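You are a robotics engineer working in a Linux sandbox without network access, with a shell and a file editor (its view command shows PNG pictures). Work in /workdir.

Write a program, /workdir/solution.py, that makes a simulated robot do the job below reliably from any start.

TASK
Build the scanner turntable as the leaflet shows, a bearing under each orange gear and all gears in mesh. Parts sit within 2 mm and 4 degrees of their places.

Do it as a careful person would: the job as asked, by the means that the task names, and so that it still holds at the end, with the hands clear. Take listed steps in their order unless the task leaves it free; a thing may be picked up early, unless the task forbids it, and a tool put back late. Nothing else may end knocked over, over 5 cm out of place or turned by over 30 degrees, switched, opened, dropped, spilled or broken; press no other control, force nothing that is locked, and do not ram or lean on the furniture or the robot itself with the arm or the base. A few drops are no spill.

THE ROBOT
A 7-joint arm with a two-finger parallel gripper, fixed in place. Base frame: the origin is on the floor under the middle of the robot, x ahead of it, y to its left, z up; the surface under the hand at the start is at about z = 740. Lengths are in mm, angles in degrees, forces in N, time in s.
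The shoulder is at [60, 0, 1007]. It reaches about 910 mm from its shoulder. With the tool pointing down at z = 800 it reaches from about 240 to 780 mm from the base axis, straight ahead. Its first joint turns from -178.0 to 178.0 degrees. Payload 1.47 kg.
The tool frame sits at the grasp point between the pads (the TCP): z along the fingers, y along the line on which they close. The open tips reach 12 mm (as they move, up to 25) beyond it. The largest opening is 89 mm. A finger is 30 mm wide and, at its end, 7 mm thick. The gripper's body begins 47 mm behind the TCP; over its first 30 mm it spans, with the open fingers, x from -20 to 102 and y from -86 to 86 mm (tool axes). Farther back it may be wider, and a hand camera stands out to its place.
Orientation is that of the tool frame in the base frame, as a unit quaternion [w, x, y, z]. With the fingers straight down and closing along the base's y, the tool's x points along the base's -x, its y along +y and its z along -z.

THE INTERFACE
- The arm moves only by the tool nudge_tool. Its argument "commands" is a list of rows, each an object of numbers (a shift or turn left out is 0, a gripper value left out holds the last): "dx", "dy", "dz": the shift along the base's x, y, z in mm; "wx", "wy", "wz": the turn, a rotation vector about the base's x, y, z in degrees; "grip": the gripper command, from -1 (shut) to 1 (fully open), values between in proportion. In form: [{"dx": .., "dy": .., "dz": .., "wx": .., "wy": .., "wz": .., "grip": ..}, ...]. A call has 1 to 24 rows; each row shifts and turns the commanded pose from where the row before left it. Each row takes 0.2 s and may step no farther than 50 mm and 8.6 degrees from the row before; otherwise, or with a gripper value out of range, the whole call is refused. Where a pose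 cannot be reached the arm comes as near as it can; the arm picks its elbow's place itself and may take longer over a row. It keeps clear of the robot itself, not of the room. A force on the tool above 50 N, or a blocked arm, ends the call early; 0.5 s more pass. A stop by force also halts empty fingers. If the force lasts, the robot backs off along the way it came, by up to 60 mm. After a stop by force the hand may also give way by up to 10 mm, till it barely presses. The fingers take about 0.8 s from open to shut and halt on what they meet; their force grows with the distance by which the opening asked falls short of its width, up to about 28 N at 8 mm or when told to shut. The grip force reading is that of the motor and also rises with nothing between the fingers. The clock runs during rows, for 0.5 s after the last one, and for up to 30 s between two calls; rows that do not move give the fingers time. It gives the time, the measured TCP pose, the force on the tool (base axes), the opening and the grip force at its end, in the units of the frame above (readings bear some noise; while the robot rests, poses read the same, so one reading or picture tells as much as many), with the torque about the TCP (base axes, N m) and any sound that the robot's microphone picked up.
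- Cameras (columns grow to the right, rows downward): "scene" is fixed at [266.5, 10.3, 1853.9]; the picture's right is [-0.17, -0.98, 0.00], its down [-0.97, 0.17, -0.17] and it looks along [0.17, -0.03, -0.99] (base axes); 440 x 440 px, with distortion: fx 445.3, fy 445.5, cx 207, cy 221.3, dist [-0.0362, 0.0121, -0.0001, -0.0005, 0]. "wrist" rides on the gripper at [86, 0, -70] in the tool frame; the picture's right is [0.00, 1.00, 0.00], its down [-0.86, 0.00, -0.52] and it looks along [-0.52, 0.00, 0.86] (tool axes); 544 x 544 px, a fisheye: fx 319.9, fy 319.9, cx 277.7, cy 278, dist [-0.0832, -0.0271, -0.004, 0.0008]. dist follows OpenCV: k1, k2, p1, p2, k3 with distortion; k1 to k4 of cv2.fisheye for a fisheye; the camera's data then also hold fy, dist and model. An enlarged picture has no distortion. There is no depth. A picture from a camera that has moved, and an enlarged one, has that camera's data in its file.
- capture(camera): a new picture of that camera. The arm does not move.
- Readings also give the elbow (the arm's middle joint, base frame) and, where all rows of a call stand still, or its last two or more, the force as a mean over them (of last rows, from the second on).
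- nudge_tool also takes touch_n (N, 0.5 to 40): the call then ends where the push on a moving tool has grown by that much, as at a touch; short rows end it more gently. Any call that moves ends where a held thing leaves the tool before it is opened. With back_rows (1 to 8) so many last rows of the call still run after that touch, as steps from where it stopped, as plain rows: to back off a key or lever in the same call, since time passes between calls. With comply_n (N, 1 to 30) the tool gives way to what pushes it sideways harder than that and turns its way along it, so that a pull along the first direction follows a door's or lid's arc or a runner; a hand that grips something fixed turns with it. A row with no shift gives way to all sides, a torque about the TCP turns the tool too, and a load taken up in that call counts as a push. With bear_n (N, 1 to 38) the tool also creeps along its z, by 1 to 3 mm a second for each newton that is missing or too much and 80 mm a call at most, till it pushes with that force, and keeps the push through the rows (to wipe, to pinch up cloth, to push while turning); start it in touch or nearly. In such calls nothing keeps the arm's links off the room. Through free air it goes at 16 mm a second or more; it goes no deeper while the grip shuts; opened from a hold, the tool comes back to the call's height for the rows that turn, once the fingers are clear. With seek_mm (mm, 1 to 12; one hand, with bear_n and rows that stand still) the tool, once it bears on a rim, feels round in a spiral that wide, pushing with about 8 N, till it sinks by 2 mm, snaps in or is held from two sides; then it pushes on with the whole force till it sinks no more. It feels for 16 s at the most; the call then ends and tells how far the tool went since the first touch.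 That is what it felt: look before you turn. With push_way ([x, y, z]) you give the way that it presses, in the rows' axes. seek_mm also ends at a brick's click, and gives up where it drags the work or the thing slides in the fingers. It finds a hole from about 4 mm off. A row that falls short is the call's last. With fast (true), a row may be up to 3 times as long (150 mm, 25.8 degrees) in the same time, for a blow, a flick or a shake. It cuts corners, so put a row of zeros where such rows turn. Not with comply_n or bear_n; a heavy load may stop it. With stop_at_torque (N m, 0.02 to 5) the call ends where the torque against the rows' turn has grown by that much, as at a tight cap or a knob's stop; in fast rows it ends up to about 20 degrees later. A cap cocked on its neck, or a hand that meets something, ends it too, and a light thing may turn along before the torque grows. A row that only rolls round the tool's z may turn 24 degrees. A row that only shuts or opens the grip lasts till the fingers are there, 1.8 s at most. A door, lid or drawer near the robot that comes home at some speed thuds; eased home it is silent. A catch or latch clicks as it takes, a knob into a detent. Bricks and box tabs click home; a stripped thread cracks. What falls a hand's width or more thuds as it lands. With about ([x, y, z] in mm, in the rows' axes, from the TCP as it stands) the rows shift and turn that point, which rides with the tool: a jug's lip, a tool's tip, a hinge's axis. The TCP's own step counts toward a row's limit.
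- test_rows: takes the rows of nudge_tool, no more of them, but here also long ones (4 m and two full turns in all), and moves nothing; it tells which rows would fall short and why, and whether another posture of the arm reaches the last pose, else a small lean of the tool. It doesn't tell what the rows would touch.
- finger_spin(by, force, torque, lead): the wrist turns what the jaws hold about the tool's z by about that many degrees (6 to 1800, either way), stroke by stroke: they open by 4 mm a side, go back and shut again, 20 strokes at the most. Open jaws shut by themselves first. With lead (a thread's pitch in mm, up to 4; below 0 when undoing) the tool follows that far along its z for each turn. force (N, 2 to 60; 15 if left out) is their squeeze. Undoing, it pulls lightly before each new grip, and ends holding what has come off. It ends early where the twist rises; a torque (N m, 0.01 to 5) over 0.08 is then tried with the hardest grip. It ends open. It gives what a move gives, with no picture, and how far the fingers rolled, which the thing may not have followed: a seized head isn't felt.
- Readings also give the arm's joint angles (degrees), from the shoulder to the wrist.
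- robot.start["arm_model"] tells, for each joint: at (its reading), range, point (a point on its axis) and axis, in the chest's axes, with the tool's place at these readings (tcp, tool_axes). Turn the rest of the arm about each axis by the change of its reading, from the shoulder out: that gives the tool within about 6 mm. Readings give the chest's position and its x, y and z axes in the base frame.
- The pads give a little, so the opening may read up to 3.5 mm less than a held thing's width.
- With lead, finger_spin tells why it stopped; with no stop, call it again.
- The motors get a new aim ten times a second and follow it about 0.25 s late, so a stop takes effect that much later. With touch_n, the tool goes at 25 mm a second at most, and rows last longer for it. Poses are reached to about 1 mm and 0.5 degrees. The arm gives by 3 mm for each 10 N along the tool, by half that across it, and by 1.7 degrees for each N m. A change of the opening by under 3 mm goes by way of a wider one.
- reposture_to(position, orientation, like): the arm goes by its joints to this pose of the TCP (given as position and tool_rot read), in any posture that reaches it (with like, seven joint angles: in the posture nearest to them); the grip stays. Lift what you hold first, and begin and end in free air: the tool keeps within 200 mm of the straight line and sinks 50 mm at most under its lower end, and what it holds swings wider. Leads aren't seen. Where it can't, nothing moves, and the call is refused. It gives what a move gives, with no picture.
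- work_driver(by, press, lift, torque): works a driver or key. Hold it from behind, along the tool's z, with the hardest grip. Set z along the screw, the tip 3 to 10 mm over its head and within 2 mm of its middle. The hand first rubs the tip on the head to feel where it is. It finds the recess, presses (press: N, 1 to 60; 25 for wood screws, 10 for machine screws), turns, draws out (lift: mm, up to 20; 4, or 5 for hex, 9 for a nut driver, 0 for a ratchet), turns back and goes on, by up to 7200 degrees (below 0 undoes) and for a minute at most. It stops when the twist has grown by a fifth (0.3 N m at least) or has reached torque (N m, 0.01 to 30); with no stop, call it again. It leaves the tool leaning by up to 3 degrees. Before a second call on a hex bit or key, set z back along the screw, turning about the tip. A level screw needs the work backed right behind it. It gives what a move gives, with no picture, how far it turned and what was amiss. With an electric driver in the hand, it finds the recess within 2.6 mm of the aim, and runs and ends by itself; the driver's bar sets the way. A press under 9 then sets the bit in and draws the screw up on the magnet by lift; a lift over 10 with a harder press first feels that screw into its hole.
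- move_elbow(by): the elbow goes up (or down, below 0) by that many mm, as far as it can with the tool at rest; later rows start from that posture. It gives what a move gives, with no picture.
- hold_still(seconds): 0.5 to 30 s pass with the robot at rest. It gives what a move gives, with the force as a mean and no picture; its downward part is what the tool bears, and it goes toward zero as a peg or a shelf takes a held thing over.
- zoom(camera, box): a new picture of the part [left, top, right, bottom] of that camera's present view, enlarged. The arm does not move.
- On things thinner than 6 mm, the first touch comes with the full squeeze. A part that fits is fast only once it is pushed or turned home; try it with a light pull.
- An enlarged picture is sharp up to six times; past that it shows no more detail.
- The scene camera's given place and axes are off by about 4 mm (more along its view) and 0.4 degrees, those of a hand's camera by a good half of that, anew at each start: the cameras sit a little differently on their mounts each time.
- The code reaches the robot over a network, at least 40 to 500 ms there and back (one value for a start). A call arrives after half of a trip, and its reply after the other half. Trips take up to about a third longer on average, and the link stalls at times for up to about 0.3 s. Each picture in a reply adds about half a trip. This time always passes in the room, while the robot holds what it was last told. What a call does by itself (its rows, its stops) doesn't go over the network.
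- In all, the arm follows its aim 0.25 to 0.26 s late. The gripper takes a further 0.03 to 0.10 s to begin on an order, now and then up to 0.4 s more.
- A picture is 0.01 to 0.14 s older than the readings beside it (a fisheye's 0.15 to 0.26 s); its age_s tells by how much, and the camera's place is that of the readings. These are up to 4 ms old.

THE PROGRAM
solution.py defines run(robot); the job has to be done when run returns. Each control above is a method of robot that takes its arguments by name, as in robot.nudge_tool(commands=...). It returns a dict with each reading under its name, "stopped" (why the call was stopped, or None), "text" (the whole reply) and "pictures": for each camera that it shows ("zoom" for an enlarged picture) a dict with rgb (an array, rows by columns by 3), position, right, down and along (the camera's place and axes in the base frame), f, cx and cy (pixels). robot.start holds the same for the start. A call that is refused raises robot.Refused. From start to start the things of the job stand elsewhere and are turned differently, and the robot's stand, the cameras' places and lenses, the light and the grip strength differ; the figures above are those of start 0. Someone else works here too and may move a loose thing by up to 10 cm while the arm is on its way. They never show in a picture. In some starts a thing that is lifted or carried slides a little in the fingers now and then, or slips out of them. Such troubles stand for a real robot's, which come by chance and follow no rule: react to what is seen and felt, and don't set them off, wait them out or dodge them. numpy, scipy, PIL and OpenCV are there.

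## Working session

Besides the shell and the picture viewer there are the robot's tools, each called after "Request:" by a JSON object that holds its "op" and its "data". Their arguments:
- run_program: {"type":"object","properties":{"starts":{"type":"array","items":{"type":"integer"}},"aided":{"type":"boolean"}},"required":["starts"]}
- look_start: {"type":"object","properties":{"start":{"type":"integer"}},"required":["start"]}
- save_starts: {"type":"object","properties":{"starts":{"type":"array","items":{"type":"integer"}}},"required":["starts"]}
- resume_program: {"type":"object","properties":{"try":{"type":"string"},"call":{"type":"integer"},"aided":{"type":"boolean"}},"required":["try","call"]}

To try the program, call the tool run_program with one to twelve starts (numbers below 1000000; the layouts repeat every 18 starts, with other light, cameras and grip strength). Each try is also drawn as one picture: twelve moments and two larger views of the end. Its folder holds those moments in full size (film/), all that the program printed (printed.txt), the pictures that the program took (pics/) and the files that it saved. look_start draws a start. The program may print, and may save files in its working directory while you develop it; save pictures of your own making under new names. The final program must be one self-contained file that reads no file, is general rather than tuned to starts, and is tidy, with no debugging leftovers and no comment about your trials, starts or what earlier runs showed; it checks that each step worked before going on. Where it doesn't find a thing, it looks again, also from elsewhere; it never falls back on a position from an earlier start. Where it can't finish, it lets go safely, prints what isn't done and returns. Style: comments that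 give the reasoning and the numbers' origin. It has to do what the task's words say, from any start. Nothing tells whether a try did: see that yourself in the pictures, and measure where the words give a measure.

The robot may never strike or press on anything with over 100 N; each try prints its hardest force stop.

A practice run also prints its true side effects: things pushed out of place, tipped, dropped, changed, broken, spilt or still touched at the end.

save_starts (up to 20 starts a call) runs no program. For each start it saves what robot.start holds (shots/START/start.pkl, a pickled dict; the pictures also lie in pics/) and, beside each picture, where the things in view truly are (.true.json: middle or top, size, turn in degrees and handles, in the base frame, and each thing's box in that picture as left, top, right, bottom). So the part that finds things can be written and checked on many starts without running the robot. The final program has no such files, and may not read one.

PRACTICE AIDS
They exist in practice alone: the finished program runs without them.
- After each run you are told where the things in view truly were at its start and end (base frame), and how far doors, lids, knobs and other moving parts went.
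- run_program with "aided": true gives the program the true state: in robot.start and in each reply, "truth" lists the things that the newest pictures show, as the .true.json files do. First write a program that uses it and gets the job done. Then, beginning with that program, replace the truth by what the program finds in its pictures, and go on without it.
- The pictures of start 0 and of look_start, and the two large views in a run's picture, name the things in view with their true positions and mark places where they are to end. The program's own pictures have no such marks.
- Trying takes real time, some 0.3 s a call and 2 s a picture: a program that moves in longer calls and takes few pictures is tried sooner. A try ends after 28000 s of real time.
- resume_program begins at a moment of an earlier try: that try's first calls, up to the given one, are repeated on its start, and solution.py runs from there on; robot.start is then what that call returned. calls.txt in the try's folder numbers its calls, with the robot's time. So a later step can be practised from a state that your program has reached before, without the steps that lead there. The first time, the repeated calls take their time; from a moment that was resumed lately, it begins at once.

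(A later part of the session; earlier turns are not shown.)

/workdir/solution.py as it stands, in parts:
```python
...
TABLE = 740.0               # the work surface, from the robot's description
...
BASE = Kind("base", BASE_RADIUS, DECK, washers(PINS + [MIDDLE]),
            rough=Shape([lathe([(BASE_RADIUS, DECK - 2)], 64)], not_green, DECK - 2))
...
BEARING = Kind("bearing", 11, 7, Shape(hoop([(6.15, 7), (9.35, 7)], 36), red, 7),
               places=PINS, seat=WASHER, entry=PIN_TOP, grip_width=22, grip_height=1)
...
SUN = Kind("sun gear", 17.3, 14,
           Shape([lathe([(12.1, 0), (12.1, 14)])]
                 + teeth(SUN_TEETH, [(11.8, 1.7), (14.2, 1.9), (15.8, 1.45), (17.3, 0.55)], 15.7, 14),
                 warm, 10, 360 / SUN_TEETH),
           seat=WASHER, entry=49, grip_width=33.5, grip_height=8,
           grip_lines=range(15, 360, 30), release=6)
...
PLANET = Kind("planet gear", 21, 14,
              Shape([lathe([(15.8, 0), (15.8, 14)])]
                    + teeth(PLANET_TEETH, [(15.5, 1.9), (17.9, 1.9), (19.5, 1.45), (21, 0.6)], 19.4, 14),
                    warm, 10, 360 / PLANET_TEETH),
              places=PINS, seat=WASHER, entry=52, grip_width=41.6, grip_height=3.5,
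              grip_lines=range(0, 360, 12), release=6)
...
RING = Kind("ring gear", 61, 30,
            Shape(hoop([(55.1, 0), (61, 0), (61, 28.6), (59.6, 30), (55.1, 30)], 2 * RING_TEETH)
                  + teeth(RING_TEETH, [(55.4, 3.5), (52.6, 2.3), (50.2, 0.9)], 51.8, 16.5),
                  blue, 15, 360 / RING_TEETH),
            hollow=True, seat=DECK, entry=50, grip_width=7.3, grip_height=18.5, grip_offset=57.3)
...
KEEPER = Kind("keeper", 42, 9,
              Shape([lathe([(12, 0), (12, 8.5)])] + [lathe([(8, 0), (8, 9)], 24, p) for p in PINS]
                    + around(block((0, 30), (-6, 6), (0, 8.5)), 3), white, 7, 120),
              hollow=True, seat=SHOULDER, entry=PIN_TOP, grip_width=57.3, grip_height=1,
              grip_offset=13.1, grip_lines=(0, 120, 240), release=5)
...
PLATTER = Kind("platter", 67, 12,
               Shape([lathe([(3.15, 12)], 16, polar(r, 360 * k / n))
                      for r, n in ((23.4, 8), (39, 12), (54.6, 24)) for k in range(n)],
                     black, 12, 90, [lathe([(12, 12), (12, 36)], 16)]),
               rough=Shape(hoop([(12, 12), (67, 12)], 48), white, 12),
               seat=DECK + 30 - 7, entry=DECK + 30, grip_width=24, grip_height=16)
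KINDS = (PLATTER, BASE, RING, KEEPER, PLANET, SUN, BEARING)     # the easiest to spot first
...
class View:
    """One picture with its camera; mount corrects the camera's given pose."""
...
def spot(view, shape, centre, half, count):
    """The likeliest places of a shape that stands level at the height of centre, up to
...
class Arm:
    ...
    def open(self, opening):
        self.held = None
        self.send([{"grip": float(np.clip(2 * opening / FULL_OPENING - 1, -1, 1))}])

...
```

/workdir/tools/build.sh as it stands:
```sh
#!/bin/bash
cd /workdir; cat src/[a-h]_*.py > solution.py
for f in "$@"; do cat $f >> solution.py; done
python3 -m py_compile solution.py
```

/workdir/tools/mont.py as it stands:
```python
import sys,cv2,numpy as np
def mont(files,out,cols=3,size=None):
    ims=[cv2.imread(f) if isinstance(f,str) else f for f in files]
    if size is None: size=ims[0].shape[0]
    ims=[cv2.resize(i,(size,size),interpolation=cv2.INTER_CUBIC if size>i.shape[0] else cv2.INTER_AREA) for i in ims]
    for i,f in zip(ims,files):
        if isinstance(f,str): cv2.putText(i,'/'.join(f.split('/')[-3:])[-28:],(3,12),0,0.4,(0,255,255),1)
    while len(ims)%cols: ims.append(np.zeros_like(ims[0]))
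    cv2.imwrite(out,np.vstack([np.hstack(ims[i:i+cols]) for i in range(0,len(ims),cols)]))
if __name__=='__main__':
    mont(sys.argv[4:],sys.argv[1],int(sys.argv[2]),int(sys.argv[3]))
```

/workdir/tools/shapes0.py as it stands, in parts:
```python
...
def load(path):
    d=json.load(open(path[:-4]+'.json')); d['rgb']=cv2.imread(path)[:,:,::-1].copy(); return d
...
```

View /workdir/view/m.png

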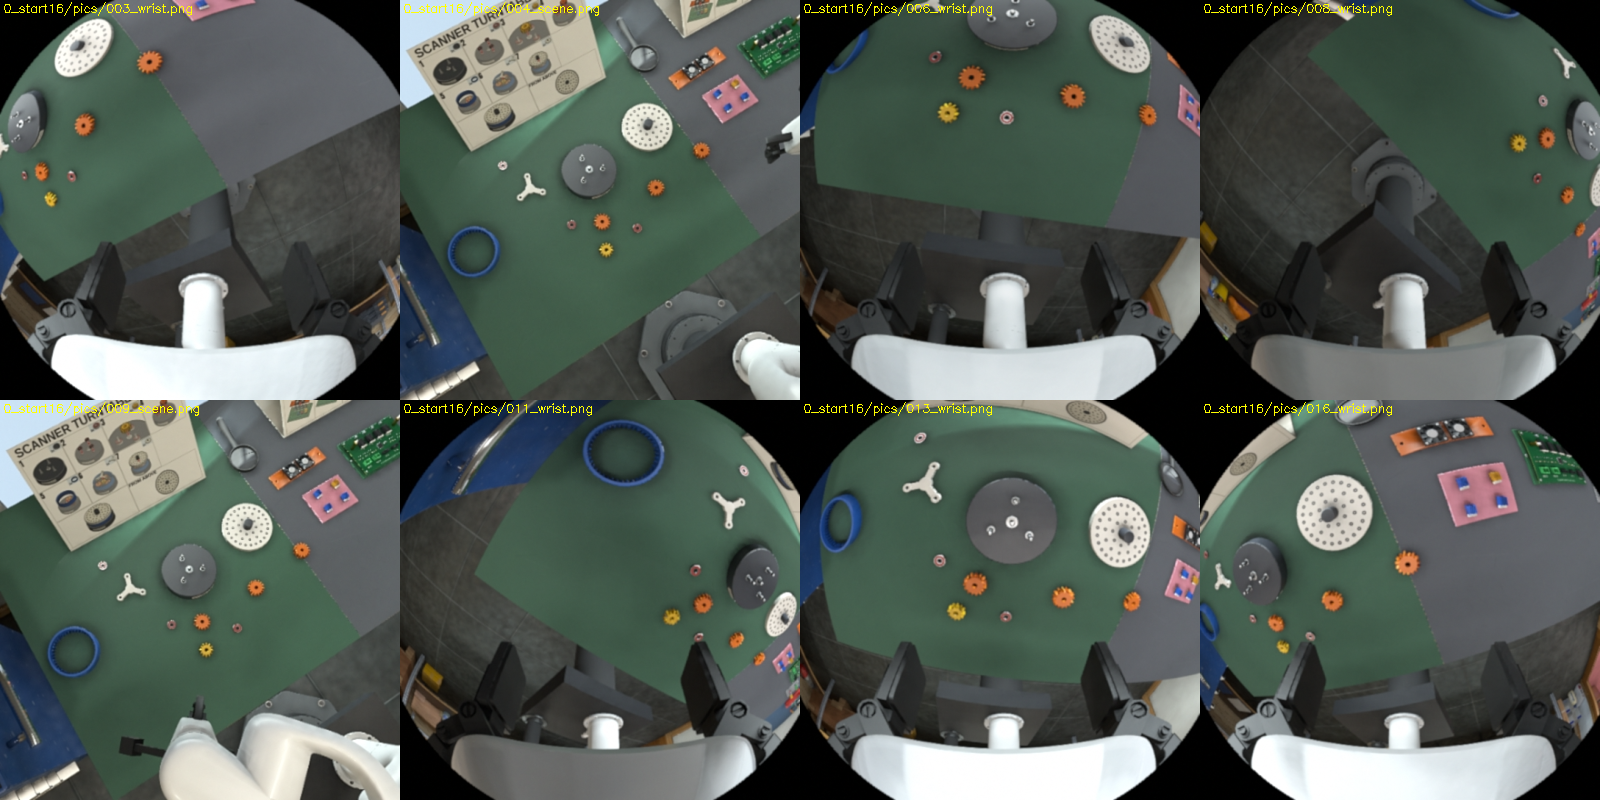

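```bash
cd /workdir && bash tools/build.sh && cat > tools/t_spot.py <<'E'
import sys,pickle,json,time
sys.path.insert(0,'.')
from solution import *
NAMES={'turntable base':BASE,'ball bearing':BEARING,'planet gear':PLANET,'sun gear':SUN,'ring gear':RING,'gear keeper':KEEPER,'turntable platter':PLATTER}
def truth(s):
    out={}
    for c in('scene','wrist'):
        for t in json.load(open(f'shots/{s}/pics/000_{c}.true.json'))['things']:
            out[(t['name'],tuple(t['centre']))]=t
    return list(out.values())
def test(pic,tr):
    v=View(pic); line=''
    for k in KINDS:
        f=spot(v,k.rough,(520,80,TABLE),520,len(k.places)+3)
        line+=f' {k.name[:4]}:'
        for T,sc in f:
            hit=[t for t in tr if np.hypot(*(T[:2,3]-t['centre'][:2]))<max(25,NAMES[t['name']].radius)]
            tag='' if not hit else ('*' if NAMES[hit[0]['name']] is k else NAMES[hit[0]['name']].name[:3])
            if sc>.35: line+=f'{int(sc*100)}{tag},'
    return line
if __name__=='__main__':
  for s in (0,15,16):
    tr=truth(s); print(s,len(tr))
    for p in pickle.load(open(f'runs/010_start{s}/survey.pkl','rb')):
        t=time.time(); l=test(p,tr); print(p.get('model')[:4],l,round(time.time()-t,1))
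E
python3 tools/t_spot.py
```

```text
0 11
fish  plat:48,40*, base:66*,48pla, ring: keep:67*,47,44,36, plan:77*,74sun,71*,69*,45bea,39, sun :61bea,54bea,54bea,53*, bear:80*,75*,39*, 1.4
radi  plat:74*,50,46,37, base:72pla,66*, ring:59*, keep:81*,43,41,41, plan:80sun,79*,79*,72,64,57, sun :78*,76,66bea,65pla, bear:49*,40*, 1.4
fish  plat:47,39*, base:81*,52pla, ring: keep:71*,35, plan:80sun,68*,60*,55*,45bea,39bea, sun :68*,63bea,56bea,46pla, bear:73*,70*,49*, 1.2
fish  plat:46,38*, base:65*,38pla, ring: keep:78*,42,38,37, plan:81sun,58,57*,57*,49,47bea, sun :70*,63bea,60,60bea, bear:78*,55*, 1.1
radi  plat:74*,47,37bas,37, base:73pla,68*, ring:59*, keep:81*,43,42,41, plan:80sun,80*,79*,78*,72,65, sun :78*,77,66bea,66pla, bear:48*,43*,41*, 1.2
fish  plat:45,38*,35, base:63*,58pla, ring:52*, keep:62*,40,37,36, plan:80sun,58*,57*,55,54,51, sun :63*,57bea,55,49bea, bear:78*, 1.3
fish  plat:60*,43,35, base:68pla,67*, ring:51*, keep:65*,41,41,40, plan:78sun,57*,55*,46,46bea,46, sun :63bea,58bea,55,53*, bear:61*,58*,43*, 1.2
fish  plat:81*,47, base:62*,58pla, ring: keep:67*,44,44,42, plan:67*,65*,57*,54,49sun,46, sun :57bea,53bea,52,52*, bear:68*,61*, 1.1
15 11
fish  plat:47, base:62*,47pla, ring: keep:75*,41,38,36, plan:77sun,77*,75*,74*,42bea,41bea, sun :63*,59bea,59bea,57pla, bear:55*,41*,36*, 1.2
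radi  plat:85*,45bas,43,41, base:74*,72pla, ring:61*, keep:82*,43,41,41, plan:79*,78*,78*,73sun,64,60, sun :74*,68pla,65pla,64, bear:42*,41*,37*, 1.5
fish  plat:45,41bas, base:68*,51pla, ring: keep:80*,40,39, plan:80*,78*,74*,73sun,42bea,39bea, sun :76*,60bea,57pla,56bea, bear:78*,75*,67*, 1.3
fish  plat:42,36,36bas,35, base:45*, ring: keep:80*,38,37,36, plan:66*,62sun,61*,59*,43,41bea, sun :58bea,56bea,55bea,54*, bear:56*,55*,47*, 1.3
radi  plat:84*,49,46bas,35, base:73*,70pla, ring:60*, keep:81*,43,41,40, plan:70*,68*,68*,65sun,62,62, sun :69,64,63*,59, bear:42*,40*, 1.2
fish  plat:41,38,38*,35bas, base:64*,53pla, ring:57*, keep:74*,42bas,37,37, plan:68*,67sun,62*,59*,51,41, sun :63*,59pla,58bea,57bea, bear:72*,61*,44*, 1.2
fish  plat:63*,42, base:82*,68pla, ring:41*, keep:74*,42,41,39, plan:78sun,73*,72*,69*,54,41, sun :73*,58pla,57pla,56bea, bear:80*,78*,60*, 1.3
fish  plat:82*,47, base:70*,64pla, ring: keep:69*,38,38,38rin, plan:79sun,75*,74*,70*,57,53, sun :67*,66,60bea,58bea, bear:48*,41*,40*, 1.0
16 11
fish  plat:50,41*,37bas, base:50pla,44*, ring: keep:48,35, plan:76*,74sun,67*,55*,50bea,46bea, sun :65bea,64bea,56*,47pla, bear:55*,37*, 1.2
radi  plat:70*,50, base:69pla,54*, ring:63*, keep:85*,44,42,41, plan:82sun,77*,73*,70*,60,59, sun :77*,66bea,63bea,63, bear:49*,47*, 1.1
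fish  plat:49,41*, base:52*,43pla, ring: keep:36,35, plan:81sun,76*,72*,63*,49,47, sun :69*,58bea,50bea,46pla, bear:73*,71*, 1.3
fish  plat:44,36bas,35, base:42*, ring: keep:36,36,35*,35, plan:82sun,70*,59*,59*,46bea,45, sun :68*,64bea,48pla,46pla, bear:54*,53*, 1.2
radi  plat:69*,39,38,36, base:69pla,54*, ring:63*, keep:85*,44,42,41bas, plan:81sun,78*,74*,71*,60,58, sun :77*,66bea,63,63bea, bear:49*,47*, 1.1
fish  plat:44,39*, base:61*,54pla, ring:67*, keep:85*,37bea,35,35, plan:80sun,64*,57*,57*,49bea,48, sun :65bea,62*,61bea,50, bear:67*,51*,41*, 1.2
fish  plat:63*,46, base:74*,59pla, ring:38*, keep:84*,46,44,42bas, plan:80sun,65*,62*,55*,52,48, sun :60bea,59*,56bea,53, bear:68*,63*,51*, 1.0
fish  plat:81*,46, base:61pla,55*, ring: keep:66*,45,42,41, plan:73sun,70*,63*,59,55,55*, sun :62bea,61bea,61bea,61, bear:45*,40*, 1.1
```

```bash
cd /workdir && python3 - <<'E'
import pickle,numpy as np
for s in range(18):
    st=pickle.load(open(f'shots/{s}/start.pkl','rb'))
    p=st['pictures']['scene']
    print(s,st['position'],st['tool_rot'],np.round(p['position']),round(p['f']),p['rgb'].shape[0],p.get('model'),st['pictures']['wrist']['rgb'].shape[0],round(st['pictures']['wrist']['f']))
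print([k for k in st], [k for k in p])
E
cat runs/009_start0/pics/$(ls runs/009_start0/pics | grep zoom.json | head -1); python3 tools/mont.py view/m.png 6 270 $(for s in $(seq 0 17); do echo shots/$s/pics/000_scene.png; done)
```

```text
0 [415.2, 204.4, 1063.4] [0.0, 0.0, 1.0, 0.0] [ 266.   10. 1854.] 445 440 radial 544 320
1 [414.2, -206.7, 1076.4] [0.0, 0.0, 1.0, 0.0] [ 138.  266. 1746.] 465 440 radial 544 320
2 [434.2, 80.5, 1059.1] [0.0, 0.0, 1.0, 0.0] [ 257.   72. 2125.] 590 440 radial 544 320
3 [488.1, 25.2, 1023.4] [0.0, 0.0, 1.0, -0.001] [ 268.  121. 1752.] 529 440 radial 544 320
4 [388.0, 153.9, 1023.5] [0.0, 0.0, 1.0, 0.0] [ 392. -219. 1762.] 393 440 radial 544 320
5 [477.9, 206.4, 995.1] [0.0, 0.0, 1.0, 0.0] [ 326. -142. 1816.] 369 440 radial 544 320
6 [406.5, 229.5, 1045.9] [0.0, 0.0, 1.0, 0.0] [ 354. -184. 1686.] 411 440 radial 544 320
7 [414.0, 42.5, 1049.3] [0.0, 0.0, 1.0, 0.0] [ 310.  396. 1715.] 426 440 radial 544 320
8 [269.0, 285.5, 991.9] [0.0, 0.0, 1.0, 0.0] [ 323.  427. 1760.] 466 440 radial 544 320
9 [447.5, -119.3, 1047.0] [0.0, -0.001, 1.0, 0.0] [ 320.  293. 1774.] 404 440 radial 544 320
10 [309.1, -433.5, 1076.0] [0.0, 0.0, 1.0, 0.0] [ 177.  109. 1770.] 428 440 radial 544 320
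11 [475.3, -243.8, 992.9] [0.0, 0.0, 1.0, 0.0] [ 188.   69. 1812.] 551 440 radial 544 320
12 [453.6, -92.1, 1026.0] [0.0, -0.001, 1.0, 0.0] [ 240.  415. 2089.] 590 440 radial 544 320
13 [364.4, -285.3, 1091.7] [0.0, 0.0, 1.0, 0.0] [ 310.  -62. 1770.] 466 440 radial 544 320
14 [363.1, 125.7, 1090.5] [0.0, 0.0, 1.0, 0.0] [ 362. -259. 1711.] 458 440 radial 544 320
15 [386.2, 293.8, 999.0] [0.0, 0.0, 1.0, 0.0] [ 384.  -50. 1754.] 424 440 radial 544 320
16 [393.0, 33.6, 1050.3] [0.0, 0.0, 1.0, 0.0] [ 378.  280. 1777.] 458 440 radial 544 320
17 [391.1, -247.2, 1055.8] [0.0, 0.0, 1.0, 0.0] [ 254.  -13. 1746.] 478 440 radial 544 320
['stopped', 'text', 't', 'position', 'tool_rot', 'ft_force', 'moment', 'width', 'grasp_force', 'joint angles', 'elbow', 'chest position', 'chest axes', 'pictures', 'arm_model'] ['position', 'right', 'down', 'along', 'f', 'cx', 'cy', 'fy', 'dist', 'model', 'age_s', 'rgb']
{"position": [513.7, -24.6, 945.8], "right": [-0.0008, -1.0, 0.0019], "down": [-0.8572, 0.0016, 0.5149], "along": [-0.5149, -0.0013, -0.8572], "f": 2029.4, "cx": 273.2, "cy": 526.9, "age_s": 0.22}
```

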